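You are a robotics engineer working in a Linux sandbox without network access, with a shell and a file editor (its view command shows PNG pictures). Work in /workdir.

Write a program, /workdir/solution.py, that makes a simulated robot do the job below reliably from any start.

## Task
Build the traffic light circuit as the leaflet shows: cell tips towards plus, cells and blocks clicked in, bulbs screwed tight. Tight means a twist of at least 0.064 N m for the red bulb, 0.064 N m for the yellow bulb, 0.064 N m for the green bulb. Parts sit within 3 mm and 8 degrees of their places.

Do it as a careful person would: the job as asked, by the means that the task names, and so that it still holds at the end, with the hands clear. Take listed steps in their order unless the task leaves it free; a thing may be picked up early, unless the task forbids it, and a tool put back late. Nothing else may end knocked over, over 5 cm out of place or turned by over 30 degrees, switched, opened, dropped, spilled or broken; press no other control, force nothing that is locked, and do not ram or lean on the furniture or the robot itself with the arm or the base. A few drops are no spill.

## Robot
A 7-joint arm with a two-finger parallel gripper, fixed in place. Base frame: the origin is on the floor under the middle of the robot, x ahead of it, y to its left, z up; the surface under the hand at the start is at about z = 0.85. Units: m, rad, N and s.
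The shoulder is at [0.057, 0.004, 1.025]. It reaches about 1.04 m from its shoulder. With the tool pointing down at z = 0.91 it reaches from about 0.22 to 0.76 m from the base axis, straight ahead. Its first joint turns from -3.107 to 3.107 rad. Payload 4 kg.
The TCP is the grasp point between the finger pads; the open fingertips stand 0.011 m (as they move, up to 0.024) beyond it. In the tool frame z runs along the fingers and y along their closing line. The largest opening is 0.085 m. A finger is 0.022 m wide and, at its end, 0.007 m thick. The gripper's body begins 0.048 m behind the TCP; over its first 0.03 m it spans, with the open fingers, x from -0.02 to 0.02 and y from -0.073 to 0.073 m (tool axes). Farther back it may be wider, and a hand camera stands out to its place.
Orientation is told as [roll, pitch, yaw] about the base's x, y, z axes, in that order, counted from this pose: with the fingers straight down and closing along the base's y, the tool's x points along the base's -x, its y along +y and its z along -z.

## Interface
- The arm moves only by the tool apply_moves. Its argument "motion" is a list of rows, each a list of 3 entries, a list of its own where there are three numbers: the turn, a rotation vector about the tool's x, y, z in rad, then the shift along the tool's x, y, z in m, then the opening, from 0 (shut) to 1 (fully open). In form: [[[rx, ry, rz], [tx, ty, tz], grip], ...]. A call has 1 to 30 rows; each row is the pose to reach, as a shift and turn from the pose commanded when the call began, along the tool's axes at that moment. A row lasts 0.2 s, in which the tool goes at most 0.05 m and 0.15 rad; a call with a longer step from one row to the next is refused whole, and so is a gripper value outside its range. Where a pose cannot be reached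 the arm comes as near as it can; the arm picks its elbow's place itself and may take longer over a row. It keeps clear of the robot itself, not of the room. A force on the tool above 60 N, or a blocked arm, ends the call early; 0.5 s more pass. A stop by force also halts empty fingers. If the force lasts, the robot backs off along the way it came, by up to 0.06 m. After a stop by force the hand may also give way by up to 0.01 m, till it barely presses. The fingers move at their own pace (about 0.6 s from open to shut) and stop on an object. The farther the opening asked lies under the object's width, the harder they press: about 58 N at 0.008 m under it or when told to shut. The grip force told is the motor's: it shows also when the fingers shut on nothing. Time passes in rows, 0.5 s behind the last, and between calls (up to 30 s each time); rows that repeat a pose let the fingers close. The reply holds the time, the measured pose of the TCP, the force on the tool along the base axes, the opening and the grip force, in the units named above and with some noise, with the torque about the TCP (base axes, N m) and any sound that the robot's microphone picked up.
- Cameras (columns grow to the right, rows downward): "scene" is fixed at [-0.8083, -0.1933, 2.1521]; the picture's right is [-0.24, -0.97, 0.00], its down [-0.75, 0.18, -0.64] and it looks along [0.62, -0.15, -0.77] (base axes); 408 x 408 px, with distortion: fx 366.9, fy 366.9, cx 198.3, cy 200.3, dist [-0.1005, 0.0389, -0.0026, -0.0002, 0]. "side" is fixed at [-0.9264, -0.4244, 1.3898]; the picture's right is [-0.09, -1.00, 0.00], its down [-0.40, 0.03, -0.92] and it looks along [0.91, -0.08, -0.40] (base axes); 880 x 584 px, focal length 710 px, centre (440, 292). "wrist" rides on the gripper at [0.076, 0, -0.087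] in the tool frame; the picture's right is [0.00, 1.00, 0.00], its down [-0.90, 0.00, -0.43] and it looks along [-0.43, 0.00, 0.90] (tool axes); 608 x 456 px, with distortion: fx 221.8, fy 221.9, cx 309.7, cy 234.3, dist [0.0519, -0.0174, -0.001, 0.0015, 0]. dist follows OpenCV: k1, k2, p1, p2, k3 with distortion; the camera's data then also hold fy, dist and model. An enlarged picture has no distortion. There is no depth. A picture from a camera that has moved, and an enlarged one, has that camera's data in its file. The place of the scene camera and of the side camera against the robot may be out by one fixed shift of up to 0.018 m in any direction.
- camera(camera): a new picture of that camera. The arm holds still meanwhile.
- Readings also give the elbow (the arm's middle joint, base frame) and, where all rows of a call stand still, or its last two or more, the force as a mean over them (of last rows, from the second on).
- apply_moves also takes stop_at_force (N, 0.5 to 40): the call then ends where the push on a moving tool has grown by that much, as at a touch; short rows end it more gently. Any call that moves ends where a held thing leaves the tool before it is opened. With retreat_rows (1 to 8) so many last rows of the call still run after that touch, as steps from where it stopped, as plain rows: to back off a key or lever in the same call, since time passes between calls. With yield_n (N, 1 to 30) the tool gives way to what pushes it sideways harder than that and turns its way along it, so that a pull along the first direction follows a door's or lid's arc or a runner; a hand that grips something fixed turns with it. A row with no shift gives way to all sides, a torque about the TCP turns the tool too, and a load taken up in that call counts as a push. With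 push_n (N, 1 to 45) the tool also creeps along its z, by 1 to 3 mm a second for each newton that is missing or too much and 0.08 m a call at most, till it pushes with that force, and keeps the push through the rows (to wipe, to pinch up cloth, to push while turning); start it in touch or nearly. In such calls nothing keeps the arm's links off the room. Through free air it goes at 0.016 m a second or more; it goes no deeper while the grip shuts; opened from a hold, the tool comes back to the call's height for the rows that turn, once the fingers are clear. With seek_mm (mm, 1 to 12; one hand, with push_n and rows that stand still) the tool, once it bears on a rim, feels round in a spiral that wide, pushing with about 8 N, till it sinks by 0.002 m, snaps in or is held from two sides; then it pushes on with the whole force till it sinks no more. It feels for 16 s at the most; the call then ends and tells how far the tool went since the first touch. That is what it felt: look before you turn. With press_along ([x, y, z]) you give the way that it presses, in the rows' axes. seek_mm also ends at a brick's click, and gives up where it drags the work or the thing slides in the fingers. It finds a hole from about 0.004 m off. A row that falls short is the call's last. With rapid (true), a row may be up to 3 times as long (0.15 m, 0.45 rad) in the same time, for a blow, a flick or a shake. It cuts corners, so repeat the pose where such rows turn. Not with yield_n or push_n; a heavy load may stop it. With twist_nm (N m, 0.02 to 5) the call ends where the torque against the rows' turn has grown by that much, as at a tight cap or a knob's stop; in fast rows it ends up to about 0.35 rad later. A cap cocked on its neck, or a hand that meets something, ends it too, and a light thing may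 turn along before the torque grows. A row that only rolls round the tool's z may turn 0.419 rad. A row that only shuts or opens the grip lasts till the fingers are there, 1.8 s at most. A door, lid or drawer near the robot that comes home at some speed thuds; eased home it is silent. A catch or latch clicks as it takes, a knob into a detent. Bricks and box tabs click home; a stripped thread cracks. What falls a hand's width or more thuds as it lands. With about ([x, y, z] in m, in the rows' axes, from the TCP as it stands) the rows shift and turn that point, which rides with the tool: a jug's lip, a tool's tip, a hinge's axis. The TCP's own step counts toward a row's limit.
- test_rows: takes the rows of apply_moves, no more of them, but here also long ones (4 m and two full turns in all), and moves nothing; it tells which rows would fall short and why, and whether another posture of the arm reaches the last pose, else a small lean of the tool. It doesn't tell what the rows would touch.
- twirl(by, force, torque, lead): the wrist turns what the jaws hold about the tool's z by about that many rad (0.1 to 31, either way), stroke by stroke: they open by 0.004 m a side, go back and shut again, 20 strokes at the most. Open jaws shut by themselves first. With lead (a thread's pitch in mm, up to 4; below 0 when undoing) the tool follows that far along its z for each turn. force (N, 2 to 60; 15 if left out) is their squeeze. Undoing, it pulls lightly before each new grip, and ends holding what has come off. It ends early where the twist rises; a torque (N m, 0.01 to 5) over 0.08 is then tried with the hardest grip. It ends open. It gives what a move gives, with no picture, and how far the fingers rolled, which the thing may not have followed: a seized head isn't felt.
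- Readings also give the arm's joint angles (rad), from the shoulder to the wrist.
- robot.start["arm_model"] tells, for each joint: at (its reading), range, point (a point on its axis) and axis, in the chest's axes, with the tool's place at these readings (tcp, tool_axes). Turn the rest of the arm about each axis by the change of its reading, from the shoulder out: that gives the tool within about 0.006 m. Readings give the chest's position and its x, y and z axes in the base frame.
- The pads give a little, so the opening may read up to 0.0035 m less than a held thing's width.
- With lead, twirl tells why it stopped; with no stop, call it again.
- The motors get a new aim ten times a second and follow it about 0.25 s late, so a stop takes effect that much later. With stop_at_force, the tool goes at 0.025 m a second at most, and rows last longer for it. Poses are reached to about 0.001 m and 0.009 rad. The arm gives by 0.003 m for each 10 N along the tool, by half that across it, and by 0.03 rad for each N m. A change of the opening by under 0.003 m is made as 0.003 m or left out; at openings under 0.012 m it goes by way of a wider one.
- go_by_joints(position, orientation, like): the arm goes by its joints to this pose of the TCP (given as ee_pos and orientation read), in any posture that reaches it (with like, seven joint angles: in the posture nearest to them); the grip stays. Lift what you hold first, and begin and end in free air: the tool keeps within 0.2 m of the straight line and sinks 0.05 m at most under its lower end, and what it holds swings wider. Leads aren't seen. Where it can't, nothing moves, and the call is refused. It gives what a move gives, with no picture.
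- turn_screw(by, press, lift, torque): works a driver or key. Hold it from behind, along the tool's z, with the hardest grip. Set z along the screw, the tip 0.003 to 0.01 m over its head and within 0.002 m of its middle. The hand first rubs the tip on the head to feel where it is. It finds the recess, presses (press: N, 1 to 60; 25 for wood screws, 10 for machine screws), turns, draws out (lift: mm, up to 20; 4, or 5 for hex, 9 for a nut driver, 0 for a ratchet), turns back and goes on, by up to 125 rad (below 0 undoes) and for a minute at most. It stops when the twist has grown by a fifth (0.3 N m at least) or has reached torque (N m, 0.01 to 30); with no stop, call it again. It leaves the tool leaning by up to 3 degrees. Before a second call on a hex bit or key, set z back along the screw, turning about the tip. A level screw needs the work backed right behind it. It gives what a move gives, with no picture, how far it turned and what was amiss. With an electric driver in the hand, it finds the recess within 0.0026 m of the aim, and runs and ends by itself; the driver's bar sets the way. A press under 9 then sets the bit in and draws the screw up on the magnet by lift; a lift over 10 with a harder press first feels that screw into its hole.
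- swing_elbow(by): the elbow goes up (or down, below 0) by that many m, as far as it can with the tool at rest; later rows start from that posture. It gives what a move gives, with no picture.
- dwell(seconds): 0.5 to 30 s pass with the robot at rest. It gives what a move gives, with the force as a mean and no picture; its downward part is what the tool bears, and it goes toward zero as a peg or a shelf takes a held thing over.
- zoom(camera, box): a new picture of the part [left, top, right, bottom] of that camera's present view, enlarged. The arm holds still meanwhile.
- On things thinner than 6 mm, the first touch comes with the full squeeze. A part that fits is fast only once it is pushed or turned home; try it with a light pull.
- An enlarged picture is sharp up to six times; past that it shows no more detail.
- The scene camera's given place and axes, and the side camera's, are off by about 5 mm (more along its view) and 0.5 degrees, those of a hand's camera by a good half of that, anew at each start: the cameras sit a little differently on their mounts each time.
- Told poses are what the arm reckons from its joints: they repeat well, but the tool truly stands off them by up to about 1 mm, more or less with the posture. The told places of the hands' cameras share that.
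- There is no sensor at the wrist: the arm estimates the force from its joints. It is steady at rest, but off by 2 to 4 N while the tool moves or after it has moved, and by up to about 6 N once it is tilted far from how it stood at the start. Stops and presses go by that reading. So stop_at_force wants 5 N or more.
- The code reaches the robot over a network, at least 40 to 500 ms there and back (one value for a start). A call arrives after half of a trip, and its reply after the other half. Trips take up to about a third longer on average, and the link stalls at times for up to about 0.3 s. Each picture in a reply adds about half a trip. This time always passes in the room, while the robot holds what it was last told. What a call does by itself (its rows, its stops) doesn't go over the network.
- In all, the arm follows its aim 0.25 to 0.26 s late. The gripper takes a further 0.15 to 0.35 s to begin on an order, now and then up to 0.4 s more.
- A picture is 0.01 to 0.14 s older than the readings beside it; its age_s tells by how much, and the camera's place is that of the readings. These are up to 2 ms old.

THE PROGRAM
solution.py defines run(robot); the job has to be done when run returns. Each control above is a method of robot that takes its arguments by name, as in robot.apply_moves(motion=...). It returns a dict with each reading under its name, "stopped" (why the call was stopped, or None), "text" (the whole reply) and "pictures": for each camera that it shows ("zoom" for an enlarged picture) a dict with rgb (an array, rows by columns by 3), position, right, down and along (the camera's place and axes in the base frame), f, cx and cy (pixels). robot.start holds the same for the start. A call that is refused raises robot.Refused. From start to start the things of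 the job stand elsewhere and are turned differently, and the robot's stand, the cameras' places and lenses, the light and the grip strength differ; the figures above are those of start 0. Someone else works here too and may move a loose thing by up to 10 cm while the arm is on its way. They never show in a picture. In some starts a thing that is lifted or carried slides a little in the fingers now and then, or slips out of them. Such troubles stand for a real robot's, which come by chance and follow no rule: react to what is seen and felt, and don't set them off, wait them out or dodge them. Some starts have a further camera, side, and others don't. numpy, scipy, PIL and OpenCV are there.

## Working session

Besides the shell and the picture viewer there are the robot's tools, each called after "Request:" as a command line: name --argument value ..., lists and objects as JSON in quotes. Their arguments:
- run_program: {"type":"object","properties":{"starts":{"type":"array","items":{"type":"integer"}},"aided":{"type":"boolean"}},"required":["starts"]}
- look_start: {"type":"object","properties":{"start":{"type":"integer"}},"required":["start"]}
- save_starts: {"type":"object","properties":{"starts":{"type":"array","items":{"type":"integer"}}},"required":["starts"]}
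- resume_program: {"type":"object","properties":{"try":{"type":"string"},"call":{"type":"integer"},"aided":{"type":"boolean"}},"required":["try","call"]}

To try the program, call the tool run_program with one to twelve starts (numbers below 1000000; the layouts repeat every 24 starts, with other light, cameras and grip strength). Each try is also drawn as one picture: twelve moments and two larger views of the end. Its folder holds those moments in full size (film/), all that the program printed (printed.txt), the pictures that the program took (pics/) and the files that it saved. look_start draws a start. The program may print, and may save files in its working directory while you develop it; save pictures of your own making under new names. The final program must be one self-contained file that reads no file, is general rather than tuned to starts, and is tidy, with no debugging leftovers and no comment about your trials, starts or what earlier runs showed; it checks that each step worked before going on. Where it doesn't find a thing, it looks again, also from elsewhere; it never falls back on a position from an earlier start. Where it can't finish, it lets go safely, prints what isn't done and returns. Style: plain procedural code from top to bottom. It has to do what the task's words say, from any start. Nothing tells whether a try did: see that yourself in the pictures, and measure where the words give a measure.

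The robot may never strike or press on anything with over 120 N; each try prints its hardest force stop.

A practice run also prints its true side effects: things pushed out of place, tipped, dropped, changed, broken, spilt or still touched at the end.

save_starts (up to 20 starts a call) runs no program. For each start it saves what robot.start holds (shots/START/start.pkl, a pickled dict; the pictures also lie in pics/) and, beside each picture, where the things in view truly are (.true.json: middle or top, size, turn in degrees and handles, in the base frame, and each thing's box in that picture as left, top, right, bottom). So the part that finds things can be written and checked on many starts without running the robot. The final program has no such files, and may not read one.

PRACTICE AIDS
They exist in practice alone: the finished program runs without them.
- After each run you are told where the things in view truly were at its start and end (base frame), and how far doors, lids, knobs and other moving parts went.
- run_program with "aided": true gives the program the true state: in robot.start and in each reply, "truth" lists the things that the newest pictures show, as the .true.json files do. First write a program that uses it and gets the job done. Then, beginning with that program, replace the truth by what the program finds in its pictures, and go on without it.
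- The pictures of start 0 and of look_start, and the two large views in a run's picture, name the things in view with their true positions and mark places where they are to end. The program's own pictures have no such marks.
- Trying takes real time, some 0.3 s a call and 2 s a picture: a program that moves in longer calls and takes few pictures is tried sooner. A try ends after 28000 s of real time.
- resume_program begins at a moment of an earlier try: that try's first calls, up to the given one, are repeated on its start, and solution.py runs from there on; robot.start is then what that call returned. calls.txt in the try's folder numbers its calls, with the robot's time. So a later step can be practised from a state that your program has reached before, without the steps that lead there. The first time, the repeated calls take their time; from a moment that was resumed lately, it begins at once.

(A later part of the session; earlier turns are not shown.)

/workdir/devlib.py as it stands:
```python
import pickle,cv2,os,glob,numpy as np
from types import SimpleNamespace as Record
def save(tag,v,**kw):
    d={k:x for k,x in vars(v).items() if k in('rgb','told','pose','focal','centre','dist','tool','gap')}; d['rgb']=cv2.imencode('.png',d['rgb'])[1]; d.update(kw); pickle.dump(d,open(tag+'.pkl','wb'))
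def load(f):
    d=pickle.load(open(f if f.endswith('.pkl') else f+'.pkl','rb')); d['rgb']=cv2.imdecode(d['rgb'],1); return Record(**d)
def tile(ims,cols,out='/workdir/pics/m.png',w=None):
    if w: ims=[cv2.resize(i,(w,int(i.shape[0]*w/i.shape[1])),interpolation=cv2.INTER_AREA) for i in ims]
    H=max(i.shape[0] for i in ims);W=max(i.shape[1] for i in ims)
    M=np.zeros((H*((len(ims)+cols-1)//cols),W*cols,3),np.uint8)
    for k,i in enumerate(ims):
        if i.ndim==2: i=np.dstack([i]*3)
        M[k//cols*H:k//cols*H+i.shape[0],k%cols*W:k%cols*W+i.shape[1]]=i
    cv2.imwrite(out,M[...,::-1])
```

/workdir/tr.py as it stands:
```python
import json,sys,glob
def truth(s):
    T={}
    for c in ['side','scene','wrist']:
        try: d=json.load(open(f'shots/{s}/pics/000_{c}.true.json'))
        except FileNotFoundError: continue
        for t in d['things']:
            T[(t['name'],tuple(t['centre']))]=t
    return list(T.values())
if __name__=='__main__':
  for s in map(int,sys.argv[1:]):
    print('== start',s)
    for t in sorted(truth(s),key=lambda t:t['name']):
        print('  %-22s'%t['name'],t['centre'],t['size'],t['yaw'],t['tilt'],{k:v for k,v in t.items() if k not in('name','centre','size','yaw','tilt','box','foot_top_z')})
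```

Request:
run_program --starts '[0,3,5,6,7,8,11,13,16,20,23,4]' --aided true

```text
start 0: the program crashed; ended at 16 s after 8 calls; force stops 0; side effects: none; picture: runs/011_start0/film.png
truly, at the start (base frame, m): circuit board middle [0.306, -0.324, 0.871], turned -139.0 degrees; round cell middle [0.084, -0.362, 0.881], turned 77.0 degrees; round cell middle [0.019, -0.475, 0.881], turned 138.0 degrees; fuse block middle [-0.005, -0.517, 0.875], turned -138.0 degrees; red bulb holder middle [0.548, -0.138, 0.879], turned -135.0 degrees; yellow bulb holder middle [0.725, -0.072, 0.871], turned 161.0 degrees; green bulb holder middle [0.605, -0.081, 0.879], turned -135.0 degrees; red bulb middle [0.132, -0.548, 0.877], turned -138.0 degrees; yellow bulb middle [0.191, -0.494, 0.877], turned -138.0 degrees; green bulb middle [0.073, -0.602, 0.877], turned -138.0 degrees; red button block middle [0.414, -0.117, 0.876], turned -135.0 degrees; yellow button block middle [0.451, -0.243, 0.865], turned -135.0 degrees; green button block middle [0.588, 0.062, 0.862], turned -158.0 degrees; plug block board middle [0.509, -0.099, 0.859], turned -135.0 degrees; parcel tape roll middle [0.735, -0.184, 0.874], turned 45.0 degrees; board marker middle [0.463, -0.364, 0.859], turned 49.0 degrees
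truly, at the end (base frame, m): circuit board middle [0.306, -0.324, 0.871], turned -139.0 degrees; round cell middle [0.084, -0.362, 0.881], turned 77.0 degrees; round cell middle [0.019, -0.475, 0.881], turned 138.0 degrees; fuse block middle [-0.005, -0.517, 0.875], turned -138.0 degrees; red bulb holder middle [0.548, -0.138, 0.879], turned -135.0 degrees; yellow bulb holder middle [0.725, -0.072, 0.871], turned 161.0 degrees; green bulb holder middle [0.605, -0.081, 0.879], turned -135.0 degrees; red bulb middle [0.132, -0.548, 0.877], turned -138.0 degrees; yellow bulb middle [0.191, -0.494, 0.877], turned -138.0 degrees; green bulb middle [0.073, -0.602, 0.877], turned -138.0 degrees; red button block middle [0.414, -0.117, 0.876], turned -135.0 degrees; yellow button block middle [0.451, -0.243, 0.865], turned -135.0 degrees; green button block middle [0.588, 0.062, 0.862], turned -158.0 degrees; bulb board middle [0.091, -0.503, 0.862], turned -138.0 degrees; board marker middle [0.463, -0.364, 0.859], turned 49.0 degrees
Traceback (most recent call last):
  File "solution.py", line 20, in run
    b=[t for t in T if t['name']=='circuit board'][0]; c=np.array(b['centre']); a0=azimuth(job.arm,c); rb=length((c-job.arm.shoulder)[:2])
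      ~~~~~~~~~~~~~~~~~~~~~~~~~~~~~~~~~~~~~~~~~~~~^^^
IndexError: list index out of range

start 3: the program crashed; ended at 18 s after 8 calls; force stops 0; side effects: none; picture: runs/011_start3/film.png
truly, at the start (base frame, m): circuit board middle [0.43, -0.05, 0.871], turned -90.0 degrees; round cell middle [0.429, -0.334, 0.881], turned 149.0 degrees; round cell middle [0.43, -0.255, 0.881], turned -4.0 degrees; fuse block middle [0.431, -0.499, 0.862], turned -90.0 degrees; red bulb holder middle [0.652, 0.091, 0.862], turned 38.0 degrees; yellow bulb holder middle [0.561, 0.141, 0.866], turned 1.0 degrees; green bulb holder middle [0.3, 0.317, 0.866], turned -180.0 degrees; red bulb middle [0.293, -0.376, 0.864], turned 122.0 degrees; yellow bulb middle [0.56, -0.236, 0.862], turned -77.0 degrees; green bulb middle [0.432, -0.193, 0.864], turned -9.0 degrees; red button block middle [0.403, 0.096, 0.865], turned -84.0 degrees; yellow button block middle [0.636, 0.22, 0.862], turned -12.0 degrees; green button block middle [0.375, 0.24, 0.876], turned -90.0 degrees; board marker middle [0.585, 0.02, 0.859], turned 94.0 degrees; plug block board middle [0.43, 0.24, 0.859], turned -90.0 degrees; big barcoded slide box middle [0.67, -0.16, 0.877], turned -86.0 degrees
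truly, at the end (base frame, m): circuit board middle [0.43, -0.05, 0.871], turned -90.0 degrees; round cell middle [0.429, -0.334, 0.881], turned 149.0 degrees; round cell middle [0.43, -0.255, 0.881], turned -4.0 degrees; fuse block middle [0.431, -0.499, 0.862], turned -90.0 degrees; red bulb holder middle [0.652, 0.091, 0.862], turned 38.0 degrees; yellow bulb holder middle [0.561, 0.141, 0.866], turned 1.0 degrees; green bulb holder middle [0.3, 0.317, 0.866], turned -180.0 degrees; red bulb middle [0.293, -0.376, 0.864], turned 122.0 degrees; yellow bulb middle [0.56, -0.236, 0.862], turned -77.0 degrees; green bulb middle [0.432, -0.193, 0.864], turned -9.0 degrees; red button block middle [0.403, 0.096, 0.865], turned -84.0 degrees; yellow button block middle [0.636, 0.22, 0.862], turned -12.0 degrees; green button block middle [0.375, 0.24, 0.876], turned -90.0 degrees; bulb board middle [0.43, -0.34, 0.862], turned -90.0 degrees
Traceback (most recent call last):
  File "solution.py", line 20, in run
    b=[t for t in T if t['name']=='circuit board'][0]; c=np.array(b['centre']); a0=azimuth(job.arm,c); rb=length((c-job.arm.shoulder)[:2])
      ~~~~~~~~~~~~~~~~~~~~~~~~~~~~~~~~~~~~~~~~~~~~^^^
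IndexError: list index out of range

start 5: the program crashed; ended at 15 s after 8 calls; force stops 0; side effects: none; picture: runs/011_start5/film.png
truly, at the start (base frame, m): circuit board middle [0.48, -0.1, 0.871], turned -90.0 degrees; round cell middle [0.484, -0.45, 0.881], turned 49.0 degrees; round cell middle [0.642, -0.559, 0.863], turned -143.0 degrees; fuse block middle [0.425, -0.47, 0.875], turned -90.0 degrees; red bulb holder middle [0.516, 0.199, 0.879], turned -93.0 degrees; yellow bulb holder middle [0.511, 0.119, 0.879], turned -93.0 degrees; green bulb holder middle [0.521, 0.279, 0.879], turned -93.0 degrees; red bulb middle [0.54, -0.39, 0.877], turned -90.0 degrees; yellow bulb middle [0.626, -0.243, 0.864], turned -23.0 degrees; green bulb middle [0.61, -0.399, 0.864], turned 83.0 degrees; red button block middle [0.513, 0.046, 0.862], turned -172.0 degrees; yellow button block middle [0.699, 0.117, 0.862], turned -24.0 degrees; green button block middle [0.406, 0.205, 0.876], turned -93.0 degrees; board marker middle [0.635, -0.03, 0.859], turned 94.0 degrees; big barcoded slide box middle [0.72, -0.21, 0.877], turned -86.0 degrees; bulb board middle [0.48, -0.39, 0.862], turned -90.0 degrees
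truly, at the end (base frame, m): circuit board middle [0.48, -0.1, 0.871], turned -90.0 degrees; round cell middle [0.484, -0.45, 0.881], turned 49.0 degrees; round cell middle [0.642, -0.559, 0.863], turned -143.0 degrees; fuse block middle [0.425, -0.47, 0.875], turned -90.0 degrees; red bulb holder middle [0.516, 0.199, 0.879], turned -93.0 degrees; yellow bulb holder middle [0.511, 0.119, 0.879], turned -93.0 degrees; green bulb holder middle [0.521, 0.279, 0.879], turned -93.0 degrees; red bulb middle [0.54, -0.39, 0.877], turned -90.0 degrees; yellow bulb middle [0.626, -0.243, 0.864], turned -23.0 degrees; green bulb middle [0.61, -0.399, 0.864], turned 83.0 degrees; red button block middle [0.513, 0.046, 0.862], turned -172.0 degrees; yellow button block middle [0.699, 0.117, 0.862], turned -24.0 degrees; green button block middle [0.406, 0.205, 0.876], turned -93.0 degrees
Traceback (most recent call last):
  File "solution.py", line 20, in run
    b=[t for t in T if t['name']=='circuit board'][0]; c=np.array(b['centre']); a0=azimuth(job.arm,c); rb=length((c-job.arm.shoulder)[:2])
      ~~~~~~~~~~~~~~~~~~~~~~~~~~~~~~~~~~~~~~~~~~~~^^^
IndexError: list index out of range

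start 6: the program crashed; ended at 14 s after 8 calls; force stops 0; side effects: none; picture: runs/011_start6/film.png
truly, at the start (base frame, m): circuit board middle [0.446, -0.314, 0.871], turned -141.0 degrees; round cell middle [0.195, -0.558, 0.881], turned 47.0 degrees; round cell middle [0.37, -0.515, 0.881], turned 162.0 degrees; fuse block middle [0.129, -0.52, 0.875], turned -134.0 degrees; red bulb holder middle [0.712, -0.139, 0.879], turned -133.0 degrees; yellow bulb holder middle [0.658, -0.198, 0.879], turned -133.0 degrees; green bulb holder middle [0.744, -0.223, 0.865], turned -52.0 degrees; red bulb middle [0.267, -0.543, 0.877], turned -134.0 degrees; yellow bulb middle [0.323, -0.486, 0.877], turned -134.0 degrees; green bulb middle [0.211, -0.6, 0.877], turned -134.0 degrees; red button block middle [0.577, -0.124, 0.876], turned -133.0 degrees; yellow button block middle [0.591, 0.034, 0.862], turned 141.0 degrees; green button block middle [0.631, -0.065, 0.876], turned -133.0 degrees; plug block board middle [0.671, -0.102, 0.859], turned -133.0 degrees
truly, at the end (base frame, m): circuit board middle [0.446, -0.314, 0.871], turned -141.0 degrees; round cell middle [0.195, -0.558, 0.881], turned 47.0 degrees; round cell middle [0.37, -0.515, 0.881], turned 162.0 degrees; fuse block middle [0.129, -0.52, 0.875], turned -134.0 degrees; red bulb holder middle [0.712, -0.139, 0.879], turned -133.0 degrees; yellow bulb holder middle [0.658, -0.198, 0.879], turned -133.0 degrees; green bulb holder middle [0.744, -0.223, 0.865], turned -52.0 degrees; red bulb middle [0.267, -0.543, 0.877], turned -134.0 degrees; yellow bulb middle [0.323, -0.486, 0.877], turned -134.0 degrees; green bulb middle [0.211, -0.6, 0.877], turned -134.0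 degrees; red button block middle [0.577, -0.124, 0.876], turned -133.0 degrees; yellow button block middle [0.591, 0.034, 0.862], turned 141.0 degrees; green button block middle [0.631, -0.065, 0.876], turned -133.0 degrees; bulb board middle [0.224, -0.501, 0.862], turned -134.0 degrees
Traceback (most recent call last):
  File "solution.py", line 20, in run
    b=[t for t in T if t['name']=='circuit board'][0]; c=np.array(b['centre']); a0=azimuth(job.arm,c); rb=length((c-job.arm.shoulder)[:2])
      ~~~~~~~~~~~~~~~~~~~~~~~~~~~~~~~~~~~~~~~~~~~~^^^
IndexError: list index out of range

start 7: the program crashed; ended at 13 s after 8 calls; force stops 0; side effects: none; picture: runs/011_start7/film.png
truly, at the start (base frame, m): circuit board middle [0.279, -0.306, 0.871], turned 47.0 degrees; round cell middle [-0.054, -0.517, 0.881], turned -145.0 degrees; round cell middle [0.172, -0.583, 0.881], turned -3.0 degrees; fuse block middle [0.001, -0.537, 0.875], turned -134.0 degrees; red bulb holder middle [0.67, -0.055, 0.866], turned 45.0 degrees; yellow bulb holder middle [0.388, -0.03, 0.865], turned 132.0 degrees; green bulb holder middle [0.605, -0.081, 0.879], turned -135.0 degrees; red bulb middle [0.02, -0.398, 0.864], turned 81.0 degrees; yellow bulb middle [0.195, -0.503, 0.877], turned -134.0 degrees; green bulb middle [0.083, -0.617, 0.877], turned -134.0 degrees; red button block middle [0.351, -0.155, 0.862], turned -134.0 degrees; yellow button block middle [0.562, 0.106, 0.862], turned 81.0 degrees; green button block middle [0.636, -0.266, 0.862], turned -53.0 degrees; bulb board middle [0.096, -0.518, 0.862], turned -134.0 degrees; clock box middle [0.276, -0.686, 0.89], turned -143.0 degrees
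truly, at the end (base frame, m): circuit board middle [0.279, -0.306, 0.871], turned 47.0 degrees; round cell middle [-0.054, -0.517, 0.881], turned -145.0 degrees; round cell middle [0.172, -0.583, 0.881], turned -3.0 degrees; fuse block middle [0.001, -0.537, 0.875], turned -134.0 degrees; red bulb holder middle [0.67, -0.055, 0.866], turned 45.0 degrees; yellow bulb holder middle [0.388, -0.03, 0.865], turned 132.0 degrees; green bulb holder middle [0.605, -0.081, 0.879], turned -135.0 degrees; red bulb middle [0.02, -0.398, 0.864], turned 81.0 degrees; yellow bulb middle [0.195, -0.503, 0.877], turned -134.0 degrees; green bulb middle [0.083, -0.617, 0.877], turned -134.0 degrees; red button block middle [0.351, -0.155, 0.862], turned -134.0 degrees; yellow button block middle [0.562, 0.106, 0.862], turned 81.0 degrees; green button block middle [0.636, -0.266, 0.862], turned -53.0 degrees; board marker middle [0.463, -0.364, 0.859], turned 49.0 degrees
Traceback (most recent call last):
  File "solution.py", line 20, in run
    b=[t for t in T if t['name']=='circuit board'][0]; c=np.array(b['centre']); a0=azimuth(job.arm,c); rb=length((c-job.arm.shoulder)[:2])
      ~~~~~~~~~~~~~~~~~~~~~~~~~~~~~~~~~~~~~~~~~~~~^^^
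IndexError: list index out of range

start 8: the program crashed; ended at 13 s after 8 calls; force stops 0; side effects: none; picture: runs/011_start8/film.png
truly, at the start (base frame, m): circuit board middle [0.377, -0.426, 0.871], turned -133.0 degrees; round cell middle [0.177, -0.778, 0.881], turned 10.0 degrees; round cell middle [0.365, -0.597, 0.863], turned -40.0 degrees; fuse block middle [0.132, -0.497, 0.862], turned 125.0 degrees; red bulb holder middle [0.64, -0.372, 0.865], turned -53.0 degrees; yellow bulb holder middle [0.564, -0.072, 0.866], turned 135.0 degrees; green bulb holder middle [0.675, -0.223, 0.879], turned -135.0 degrees; red bulb middle [0.269, -0.752, 0.864], turned 136.0 degrees; yellow bulb middle [0.269, -0.636, 0.877], turned -135.0 degrees; green bulb middle [0.269, -0.541, 0.864], turned -63.0 degrees; red button block middle [0.498, -0.132, 0.865], turned 163.0 degrees; yellow button block middle [0.726, -0.135, 0.862], turned 45.0 degrees; green button block middle [0.541, -0.202, 0.876], turned -135.0 degrees; bulb board middle [0.17, -0.651, 0.862], turned -135.0 degrees
truly, at the end (base frame, m): circuit board middle [0.377, -0.426, 0.871], turned -133.0 degrees; round cell middle [0.177, -0.778, 0.881], turned 10.0 degrees; round cell middle [0.365, -0.597, 0.863], turned -40.0 degrees; fuse block middle [0.132, -0.497, 0.862], turned 125.0 degrees; red bulb holder middle [0.64, -0.372, 0.865], turned -53.0 degrees; yellow bulb holder middle [0.564, -0.072, 0.866], turned 135.0 degrees; green bulb holder middle [0.675, -0.223, 0.879], turned -135.0 degrees; red bulb middle [0.269, -0.752, 0.864], turned 136.0 degrees; yellow bulb middle [0.269, -0.636, 0.877], turned -135.0 degrees; green bulb middle [0.269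, -0.541, 0.864], turned -63.0 degrees; red button block middle [0.498, -0.132, 0.865], turned 163.0 degrees; yellow button block middle [0.726, -0.135, 0.862], turned 45.0 degrees; green button block middle [0.541, -0.202, 0.876], turned -135.0 degrees
Traceback (most recent call last):
  File "solution.py", line 20, in run
    b=[t for t in T if t['name']=='circuit board'][0]; c=np.array(b['centre']); a0=azimuth(job.arm,c); rb=length((c-job.arm.shoulder)[:2])
      ~~~~~~~~~~~~~~~~~~~~~~~~~~~~~~~~~~~~~~~~~~~~^^^
IndexError: list index out of range

start 11: the program crashed; ended at 15 s after 8 calls; force stops 0; side effects: none; picture: runs/011_start11/film.png
truly, at the start (base frame, m): circuit board middle [0.474, -0.309, 0.871], turned -137.0 degrees; round cell middle [0.257, -0.644, 0.881], turned -176.0 degrees; round cell middle [0.343, -0.627, 0.881], turned 62.0 degrees; fuse block middle [0.18, -0.562, 0.875], turned -135.0 degrees; red bulb holder middle [0.725, -0.173, 0.879], turned -135.0 degrees; yellow bulb holder middle [0.731, -0.442, 0.862], turned -39.0 degrees; green bulb holder middle [0.781, -0.117, 0.879], turned -135.0 degrees; red bulb middle [0.494, -0.539, 0.864], turned 107.0 degrees; yellow bulb middle [0.372, -0.425, 0.862], turned 120.0 degrees; green bulb middle [0.141, -0.488, 0.864], turned 10.0 degrees; red button block middle [0.59, -0.152, 0.876], turned -135.0 degrees; yellow button block middle [0.686, 0.067, 0.862], turned -115.0 degrees; green button block middle [0.647, -0.096, 0.876], turned -135.0 degrees; plug block board middle [0.686, -0.134, 0.859], turned -135.0 degrees; board marker middle [0.64, -0.4, 0.859], turned 49.0 degrees
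truly, at the end (base frame, m): circuit board middle [0.474, -0.309, 0.871], turned -137.0 degrees; round cell middle [0.257, -0.644, 0.881], turned -176.0 degrees; round cell middle [0.343, -0.627, 0.881], turned 62.0 degrees; fuse block middle [0.18, -0.562, 0.875], turned -135.0 degrees; red bulb holder middle [0.725, -0.173, 0.879], turned -135.0 degrees; yellow bulb holder middle [0.731, -0.442, 0.862], turned -39.0 degrees; green bulb holder middle [0.781, -0.117, 0.879], turned -135.0 degrees; red bulb middle [0.494, -0.539, 0.864], turned 107.0 degrees; yellow bulb middle [0.372, -0.425, 0.862], turned 120.0 degrees; green bulb middle [0.141, -0.488, 0.864], turned 10.0 degrees; red button block middle [0.59, -0.152, 0.876], turned -135.0 degrees; yellow button block middle [0.686, 0.067, 0.862], turned -115.0 degrees; green button block middle [0.647, -0.096, 0.876], turned -135.0 degrees
Traceback (most recent call last):
  File "solution.py", line 20, in run
    b=[t for t in T if t['name']=='circuit board'][0]; c=np.array(b['centre']); a0=azimuth(job.arm,c); rb=length((c-job.arm.shoulder)[:2])
      ~~~~~~~~~~~~~~~~~~~~~~~~~~~~~~~~~~~~~~~~~~~~^^^
IndexError: list index out of range

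start 13: the program crashed; ended at 17 s after 8 calls; force stops 0; side effects: none; picture: runs/011_start13/film.png
truly, at the start (base frame, m): circuit board middle [0.364, -0.289, 0.871], turned -137.0 degrees; round cell middle [0.315, -0.608, 0.863], turned -145.0 degrees; round cell middle [0.023, -0.476, 0.875], turned -39.0 degrees; fuse block middle [0.074, -0.527, 0.875], turned -135.0 degrees; red bulb holder middle [0.394, -0.12, 0.866], turned 35.0 degrees; yellow bulb holder middle [0.714, -0.305, 0.862], turned -77.0 degrees; green bulb holder middle [0.829, -0.026, 0.862], turned 177.0 degrees; red bulb middle [0.349, -0.512, 0.864], turned 97.0 degrees; yellow bulb middle [0.102, -0.377, 0.864], turned 151.0 degrees; green bulb middle [0.155, -0.608, 0.877], turned -135.0 degrees; red button block middle [0.607, -0.298, 0.862], turned -56.0 degrees; yellow button block middle [0.598, -0.004, 0.876], turned -135.0 degrees; green button block middle [0.708, 0.005, 0.862], turned 104.0 degrees; plug block board middle [0.58, -0.099, 0.859], turned -135.0 degrees; board marker middle [0.534, -0.364, 0.859], turned 49.0 degrees; parcel tape roll middle [0.806, -0.184, 0.874], turned 45.0 degrees
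truly, at the end (base frame, m): circuit board middle [0.364, -0.289, 0.871], turned -137.0 degrees; round cell middle [0.315, -0.608, 0.863], turned -145.0 degrees; round cell middle [0.023, -0.476, 0.875], turned -39.0 degrees; fuse block middle [0.074, -0.527, 0.875], turned -135.0 degrees; red bulb holder middle [0.394, -0.12, 0.866], turned 35.0 degrees; yellow bulb holder middle [0.714, -0.305, 0.862], turned -77.0 degrees; green bulb holder middle [0.829, -0.026, 0.862], turned 177.0 degrees; red bulb middle [0.349, -0.512, 0.864], turned 97.0 degrees; yellow bulb middle [0.102, -0.377, 0.864], turned 151.0 degrees; green bulb middle [0.155, -0.608, 0.877], turned -135.0 degrees; red button block middle [0.607, -0.298, 0.862], turned -56.0 degrees; yellow button block middle [0.598, -0.004, 0.876], turned -135.0 degrees; green button block middle [0.708, 0.005, 0.862], turned 104.0 degrees; bulb board middle [0.17, -0.509, 0.862], turned -135.0 degrees
Traceback (most recent call last):
  File "solution.py", line 20, in run
    b=[t for t in T if t['name']=='circuit board'][0]; c=np.array(b['centre']); a0=azimuth(job.arm,c); rb=length((c-job.arm.shoulder)[:2])
      ~~~~~~~~~~~~~~~~~~~~~~~~~~~~~~~~~~~~~~~~~~~~^^^
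IndexError: list index out of range

start 16: the program crashed; ended at 12 s after 8 calls; force stops 0; side effects: none; picture: runs/011_start16/film.png
truly, at the start (base frame, m): circuit board middle [0.445, -0.375, 0.871], turned -135.0 degrees; round cell middle [0.305, -0.787, 0.863], turned -153.0 degrees; round cell middle [0.197, -0.48, 0.881], turned 55.0 degrees; fuse block middle [0.145, -0.598, 0.875], turned -135.0 degrees; red bulb holder middle [0.807, -0.2, 0.865], turned -45.0 degrees; yellow bulb holder middle [0.577, -0.306, 0.866], turned -135.0 degrees; green bulb holder middle [0.746, -0.152, 0.879], turned -135.0 degrees; red bulb middle [0.283, -0.622, 0.877], turned -135.0 degrees; yellow bulb middle [0.306, -0.44, 0.864], turned 163.0 degrees; green bulb middle [0.384, -0.617, 0.864], turned 29.0 degrees; red button block middle [0.555, -0.188, 0.876], turned -135.0 degrees; yellow button block middle [0.668, -0.074, 0.876], turned -135.0 degrees; green button block middle [0.514, -0.119, 0.865], turned 120.0 degrees; bulb board middle [0.24, -0.58, 0.862], turned -135.0 degrees; big barcoded slide box middle [0.537, -0.622, 0.877], turned -131.0 degrees; board marker middle [0.604, -0.435, 0.859], turned 49.0 degrees
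truly, at the end (base frame, m): circuit board middle [0.445, -0.375, 0.871], turned -135.0 degrees; round cell middle [0.305, -0.787, 0.863], turned -153.0 degrees; round cell middle [0.197, -0.48, 0.881], turned 55.0 degrees; fuse block middle [0.145, -0.598, 0.875], turned -135.0 degrees; red bulb holder middle [0.807, -0.2, 0.865], turned -45.0 degrees; yellow bulb holder middle [0.577, -0.306, 0.866], turned -135.0 degrees; green bulb holder middle [0.746, -0.152, 0.879], turned -135.0 degrees; red bulb middle [0.283, -0.622, 0.877], turned -135.0 degrees; yellow bulb middle [0.306, -0.44, 0.864], turned 163.0 degrees; green bulb middle [0.384, -0.617, 0.864], turned 29.0 degrees; red button block middle [0.555, -0.188, 0.876], turned -135.0 degrees; yellow button block middle [0.668, -0.074, 0.876], turned -135.0 degrees; green button block middle [0.514, -0.119, 0.865], turned 120.0 degrees
Traceback (most recent call last):
  File "solution.py", line 20, in run
    b=[t for t in T if t['name']=='circuit board'][0]; c=np.array(b['centre']); a0=azimuth(job.arm,c); rb=length((c-job.arm.shoulder)[:2])
      ~~~~~~~~~~~~~~~~~~~~~~~~~~~~~~~~~~~~~~~~~~~~^^^
IndexError: list index out of range

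start 20: the program crashed; ended at 17 s after 8 calls; force stops 0; side effects: none; picture: runs/011_start20/film.png
truly, at the start (base frame, m): circuit board middle [0.368, -0.274, 0.871], turned -137.0 degrees; round cell middle [0.25, -0.435, 0.881], turned 70.0 degrees; round cell middle [0.156, -0.592, 0.881], turned -175.0 degrees; fuse block middle [0.046, -0.453, 0.866], turned 138.0 degrees; red bulb holder middle [0.696, 0.011, 0.866], turned 41.0 degrees; yellow bulb holder middle [0.576, -0.193, 0.879], turned -139.0 degrees; green bulb holder middle [0.696, -0.087, 0.879], turned -139.0 degrees; red bulb middle [0.312, -0.578, 0.864], turned 120.0 degrees; yellow bulb middle [0.141, -0.349, 0.862], turned 28.0 degrees; green bulb middle [0.204, -0.664, 0.864], turned 41.0 degrees; red button block middle [0.504, -0.11, 0.876], turned -139.0 degrees; yellow button block middle [0.571, 0.079, 0.862], turned 112.0 degrees; green button block middle [0.564, -0.057, 0.876], turned -139.0 degrees; plug block board middle [0.6, -0.098, 0.859], turned -139.0 degrees; board marker middle [0.534, -0.364, 0.859], turned 49.0 degrees
truly, at the end (base frame, m): circuit board middle [0.368, -0.274, 0.871], turned -137.0 degrees; round cell middle [0.25, -0.435, 0.881], turned 70.0 degrees; round cell middle [0.156, -0.592, 0.881], turned -175.0 degrees; fuse block middle [0.046, -0.453, 0.866], turned 138.0 degrees; red bulb holder middle [0.696, 0.011, 0.866], turned 41.0 degrees; yellow bulb holder middle [0.576, -0.193, 0.879], turned -139.0 degrees; green bulb holder middle [0.696, -0.087, 0.879], turned -139.0 degrees; red bulb middle [0.312, -0.578, 0.864], turned 120.0 degrees; yellow bulb middle [0.141, -0.349, 0.862], turned 28.0 degrees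; green bulb middle [0.204, -0.664, 0.864], turned 41.0 degrees; red button block middle [0.504, -0.11, 0.876], turned -139.0 degrees; yellow button block middle [0.571, 0.079, 0.862], turned 112.0 degrees; green button block middle [0.564, -0.057, 0.876], turned -139.0 degrees; bulb board middle [0.17, -0.509, 0.862], turned -135.0 degrees
Traceback (most recent call last):
  File "solution.py", line 20, in run
    b=[t for t in T if t['name']=='circuit board'][0]; c=np.array(b['centre']); a0=azimuth(job.arm,c); rb=length((c-job.arm.shoulder)[:2])
      ~~~~~~~~~~~~~~~~~~~~~~~~~~~~~~~~~~~~~~~~~~~~^^^
IndexError: list index out of range

start 23: the program crashed; ended at 14 s after 8 calls; force stops 0; side effects: none; picture: runs/011_start23/film.png
truly, at the start (base frame, m): circuit board middle [0.304, -0.304, 0.871], turned -135.0 degrees; round cell middle [0.094, -0.443, 0.881], turned 131.0 degrees; round cell middle [0.137, -0.26, 0.863], turned -20.0 degrees; fuse block middle [0.003, -0.527, 0.875], turned -135.0 degrees; red bulb holder middle [0.475, -0.276, 0.866], turned -134.0 degrees; yellow bulb holder middle [0.375, -0.175, 0.866], turned 47.0 degrees; green bulb holder middle [0.607, 0.044, 0.862], turned 73.0 degrees; red bulb middle [-0.089, -0.523, 0.864], turned 175.0 degrees; yellow bulb middle [0.233, -0.438, 0.864], turned -77.0 degrees; green bulb middle [0.085, -0.608, 0.877], turned -135.0 degrees; red button block middle [0.43, 0.009, 0.865], turned 125.0 degrees; yellow button block middle [0.646, -0.195, 0.862], turned 178.0 degrees; green button block middle [0.47, -0.06, 0.876], turned -135.0 degrees; bulb board middle [0.099, -0.509, 0.862], turned -135.0 degrees; big barcoded slide box middle [0.396, -0.552, 0.877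], turned -131.0 degrees; board marker middle [0.463, -0.364, 0.859], turned 49.0 degrees
truly, at the end (base frame, m): circuit board middle [0.304, -0.304, 0.871], turned -135.0 degrees; round cell middle [0.094, -0.443, 0.881], turned 131.0 degrees; round cell middle [0.137, -0.26, 0.863], turned -20.0 degrees; fuse block middle [0.003, -0.527, 0.875], turned -135.0 degrees; red bulb holder middle [0.475, -0.276, 0.866], turned -134.0 degrees; yellow bulb holder middle [0.375, -0.175, 0.866], turned 47.0 degrees; green bulb holder middle [0.607, 0.044, 0.862], turned 73.0 degrees; red bulb middle [-0.089, -0.523, 0.864], turned 175.0 degrees; yellow bulb middle [0.233, -0.438, 0.864], turned -77.0 degrees; green bulb middle [0.085, -0.608, 0.877], turned -135.0 degrees; red button block middle [0.43, 0.009, 0.865], turned 125.0 degrees; yellow button block middle [0.646, -0.195, 0.862], turned 178.0 degrees; green button block middle [0.47, -0.06, 0.876], turned -135.0 degrees; board marker middle [0.463, -0.364, 0.859], turned 49.0 degrees; bulb board middle [0.099, -0.509, 0.862], turned -135.0 degrees
Traceback (most recent call last):
  File "solution.py", line 20, in run
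    b=[t for t in T if t['name']=='circuit board'][0]; c=np.array(b['centre']); a0=azimuth(job.arm,c); rb=length((c-job.arm.shoulder)[:2])
      ~~~~~~~~~~~~~~~~~~~~~~~~~~~~~~~~~~~~~~~~~~~~^^^
IndexError: list index out of range

start 4: the program crashed; ended at 13 s after 8 calls; force stops 0; side effects: none; picture: runs/011_start4/film.png
truly, at the start (base frame, m): circuit board middle [0.319, -0.246, 0.871], turned -129.0 degrees; round cell middle [0.33, -0.526, 0.863], turned -134.0 degrees; round cell middle [0.086, -0.35, 0.881], turned 4.0 degrees; fuse block middle [0.142, -0.65, 0.862], turned -26.0 degrees; red bulb holder middle [0.737, -0.066, 0.862], turned 112.0 degrees; yellow bulb holder middle [0.527, -0.159, 0.879], turned -135.0 degrees; green bulb holder middle [0.64, -0.046, 0.879], turned -135.0 degrees; red bulb middle [0.161, -0.51, 0.877], turned -134.0 degrees; yellow bulb middle [0.217, -0.453, 0.877], turned -134.0 degrees; green bulb middle [0.105, -0.568, 0.877], turned -134.0 degrees; red button block middle [0.449, -0.081, 0.876], turned -135.0 degrees; yellow button block middle [0.562, 0.032, 0.876], turned -135.0 degrees; green button block middle [0.538, 0.123, 0.862], turned -1.0 degrees; big barcoded slide box middle [0.431, -0.516, 0.877], turned -131.0 degrees; board marker middle [0.498, -0.329, 0.859], turned 49.0 degrees; bulb board middle [0.118, -0.468, 0.862], turned -134.0 degrees
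truly, at the end (base frame, m): circuit board middle [0.319, -0.246, 0.871], turned -129.0 degrees; round cell middle [0.33, -0.526, 0.863], turned -134.0 degrees; round cell middle [0.086, -0.35, 0.881], turned 4.0 degrees; fuse block middle [0.142, -0.65, 0.862], turned -26.0 degrees; red bulb holder middle [0.737, -0.066, 0.862], turned 112.0 degrees; yellow bulb holder middle [0.527, -0.159, 0.879], turned -135.0 degrees; green bulb holder middle [0.64, -0.046, 0.879], turned -135.0 degrees; red bulb middle [0.161, -0.51, 0.877], turned -134.0 degrees; yellow bulb middle [0.217, -0.453, 0.877], turned -134.0 degrees; green bulb middle [0.105, -0.568, 0.877], turned -134.0 degrees; red button block middle [0.449, -0.081, 0.876], turned -135.0 degrees; yellow button block middle [0.562, 0.032, 0.876], turned -135.0 degrees; green button block middle [0.538, 0.123, 0.862], turned -1.0 degrees; bulb board middle [0.118, -0.468, 0.862], turned -134.0 degrees
Traceback (most recent call last):
  File "solution.py", line 20, in run
    b=[t for t in T if t['name']=='circuit board'][0]; c=np.array(b['centre']); a0=azimuth(job.arm,c); rb=length((c-job.arm.shoulder)[:2])
      ~~~~~~~~~~~~~~~~~~~~~~~~~~~~~~~~~~~~~~~~~~~~^^^
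IndexError: list index out of range
```

```bash
cd /workdir; sed -i "s#open(f'shots/#open(f'/workdir/shots/#" tr.py
```

```text
(no output)
```

Request:
run_program --starts '[3]' --aided true

```text
start 3: the program ran to its end; ended at 173 s after 119 calls; force stops 0; side effects: none; picture: runs/012_start3/film.png
truly, at the start (base frame, m): circuit board middle [0.43, -0.05, 0.871], turned -90.0 degrees; round cell middle [0.429, -0.334, 0.881], turned 149.0 degrees; round cell middle [0.43, -0.255, 0.881], turned -4.0 degrees; fuse block middle [0.431, -0.499, 0.862], turned -90.0 degrees; red bulb holder middle [0.652, 0.091, 0.862], turned 38.0 degrees; yellow bulb holder middle [0.561, 0.141, 0.866], turned 1.0 degrees; green bulb holder middle [0.3, 0.317, 0.866], turned -180.0 degrees; red bulb middle [0.293, -0.376, 0.864], turned 122.0 degrees; yellow bulb middle [0.56, -0.236, 0.862], turned -77.0 degrees; green bulb middle [0.432, -0.193, 0.864], turned -9.0 degrees; red button block middle [0.403, 0.096, 0.865], turned -84.0 degrees; yellow button block middle [0.636, 0.22, 0.862], turned -12.0 degrees; green button block middle [0.375, 0.24, 0.876], turned -90.0 degrees; board marker middle [0.585, 0.02, 0.859], turned 94.0 degrees; plug block board middle [0.43, 0.24, 0.859], turned -90.0 degrees; big barcoded slide box middle [0.67, -0.16, 0.877], turned -86.0 degrees
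truly, at the end (base frame, m): circuit board middle [0.43, -0.05, 0.871], turned -90.0 degrees; round cell middle [0.429, -0.334, 0.881], turned 149.0 degrees; round cell middle [0.43, -0.255, 0.881], turned -4.0 degrees; fuse block middle [0.431, -0.499, 0.862], turned -90.0 degrees; red bulb holder middle [0.652, 0.091, 0.862], turned 38.0 degrees; yellow bulb holder middle [0.561, 0.141, 0.866], turned 1.0 degrees; green bulb holder middle [0.3, 0.317, 0.866], turned -180.0 degrees; red bulb middle [0.293, -0.376, 0.864], turned 122.0 degrees; yellow bulb middle [0.56, -0.236, 0.862], turned -77.0 degrees; green bulb middle [0.432, -0.193, 0.864], turned -9.0 degrees; red button block middle [0.403, 0.096, 0.865], turned -84.0 degrees; yellow button block middle [0.636, 0.22, 0.862], turned -12.0 degrees; green button block middle [0.375, 0.24, 0.876], turned -90.0 degrees; bulb board middle [0.43, -0.34, 0.862], turned -90.0 degrees
no ik [ 0.30842681 -0.03355886  1.00418088]
```

```bash
cd /workdir; python3 - <<'E'
from devlib import *
tile([load(f'data/3/{n}').rgb for n in ('sv0','sz0','sv3','sz5','cal0','cal1','cal3','cal4','p00_0','p00_1','p05_2','p11_0')],4,w=400)
E
```

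```text
Traceback (most recent call last):
  File "<stdin>", line 2, in <module>
  File "/workdir/devlib.py", line 6, in load
    d=pickle.load(open(f if f.endswith('.pkl') else f+'.pkl','rb')); d['rgb']=cv2.imdecode(d['rgb'],1); return Record(**d)
                  ~~~~^^^^^^^^^^^^^^^^^^^^^^^^^^^^^^^^^^^^^^^^^^^^
FileNotFoundError: [Errno 2] No such file or directory: 'data/3/cal4.pkl'
```

View /workdir/pics/m.png

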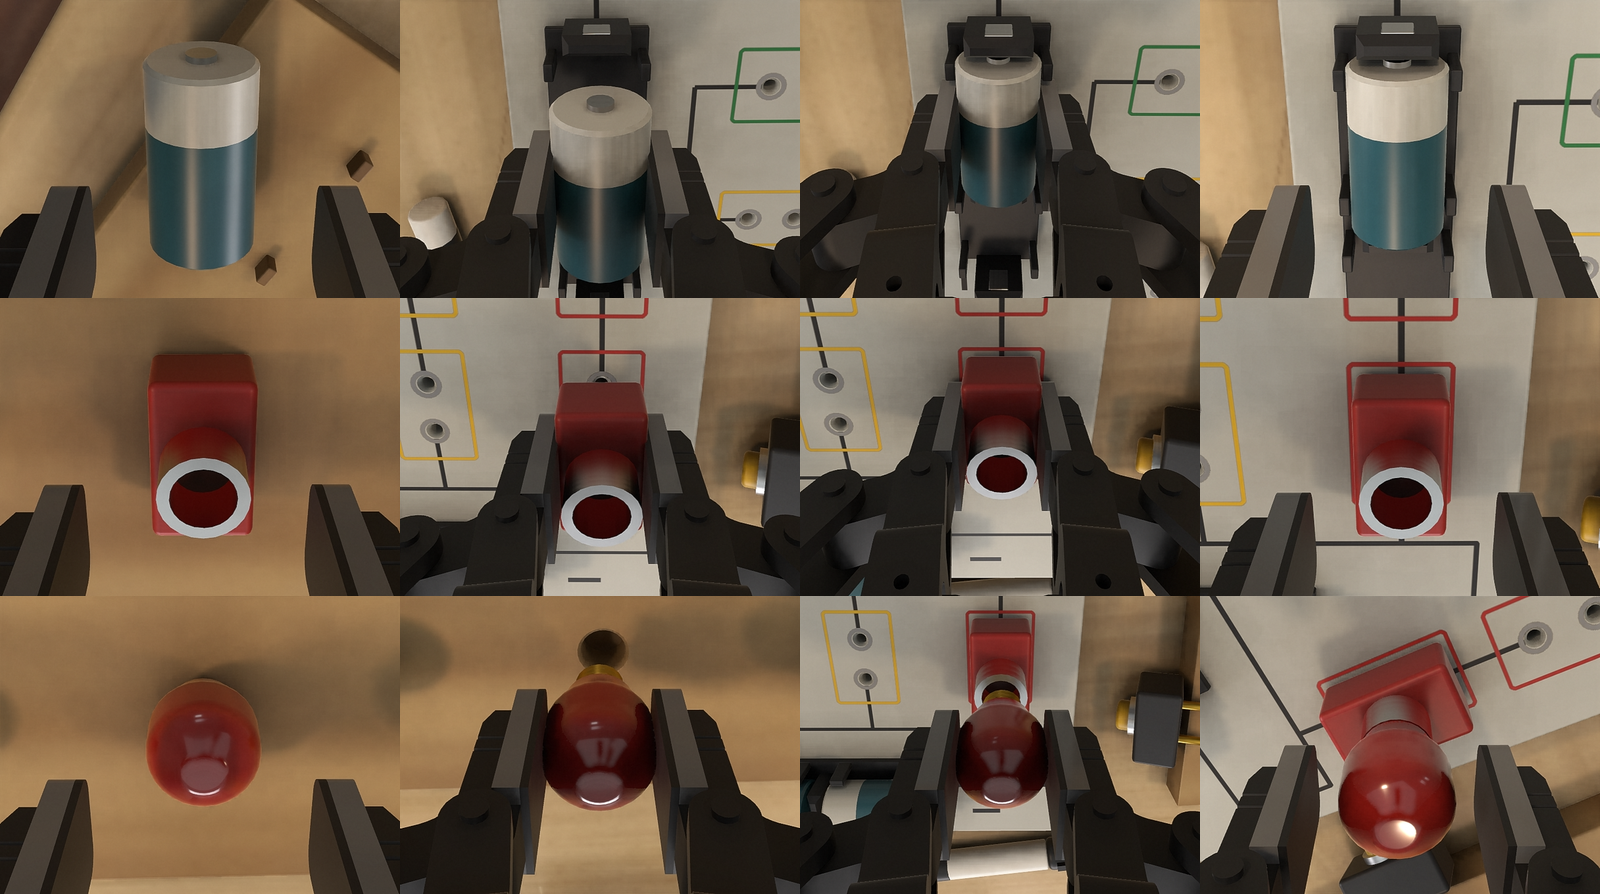

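```bash
cd /workdir; rm pics/m.png; python3 - <<'E'
from devlib import *
tile([load(f'data/3/{n}').rgb for n in ('sv0','sz0','sv3','sz5','cal0','cal1','cal3','cal2','p00_0','p00_1','p05_2','p11_0')],4,w=400)
E
```

```text
(no output)
```

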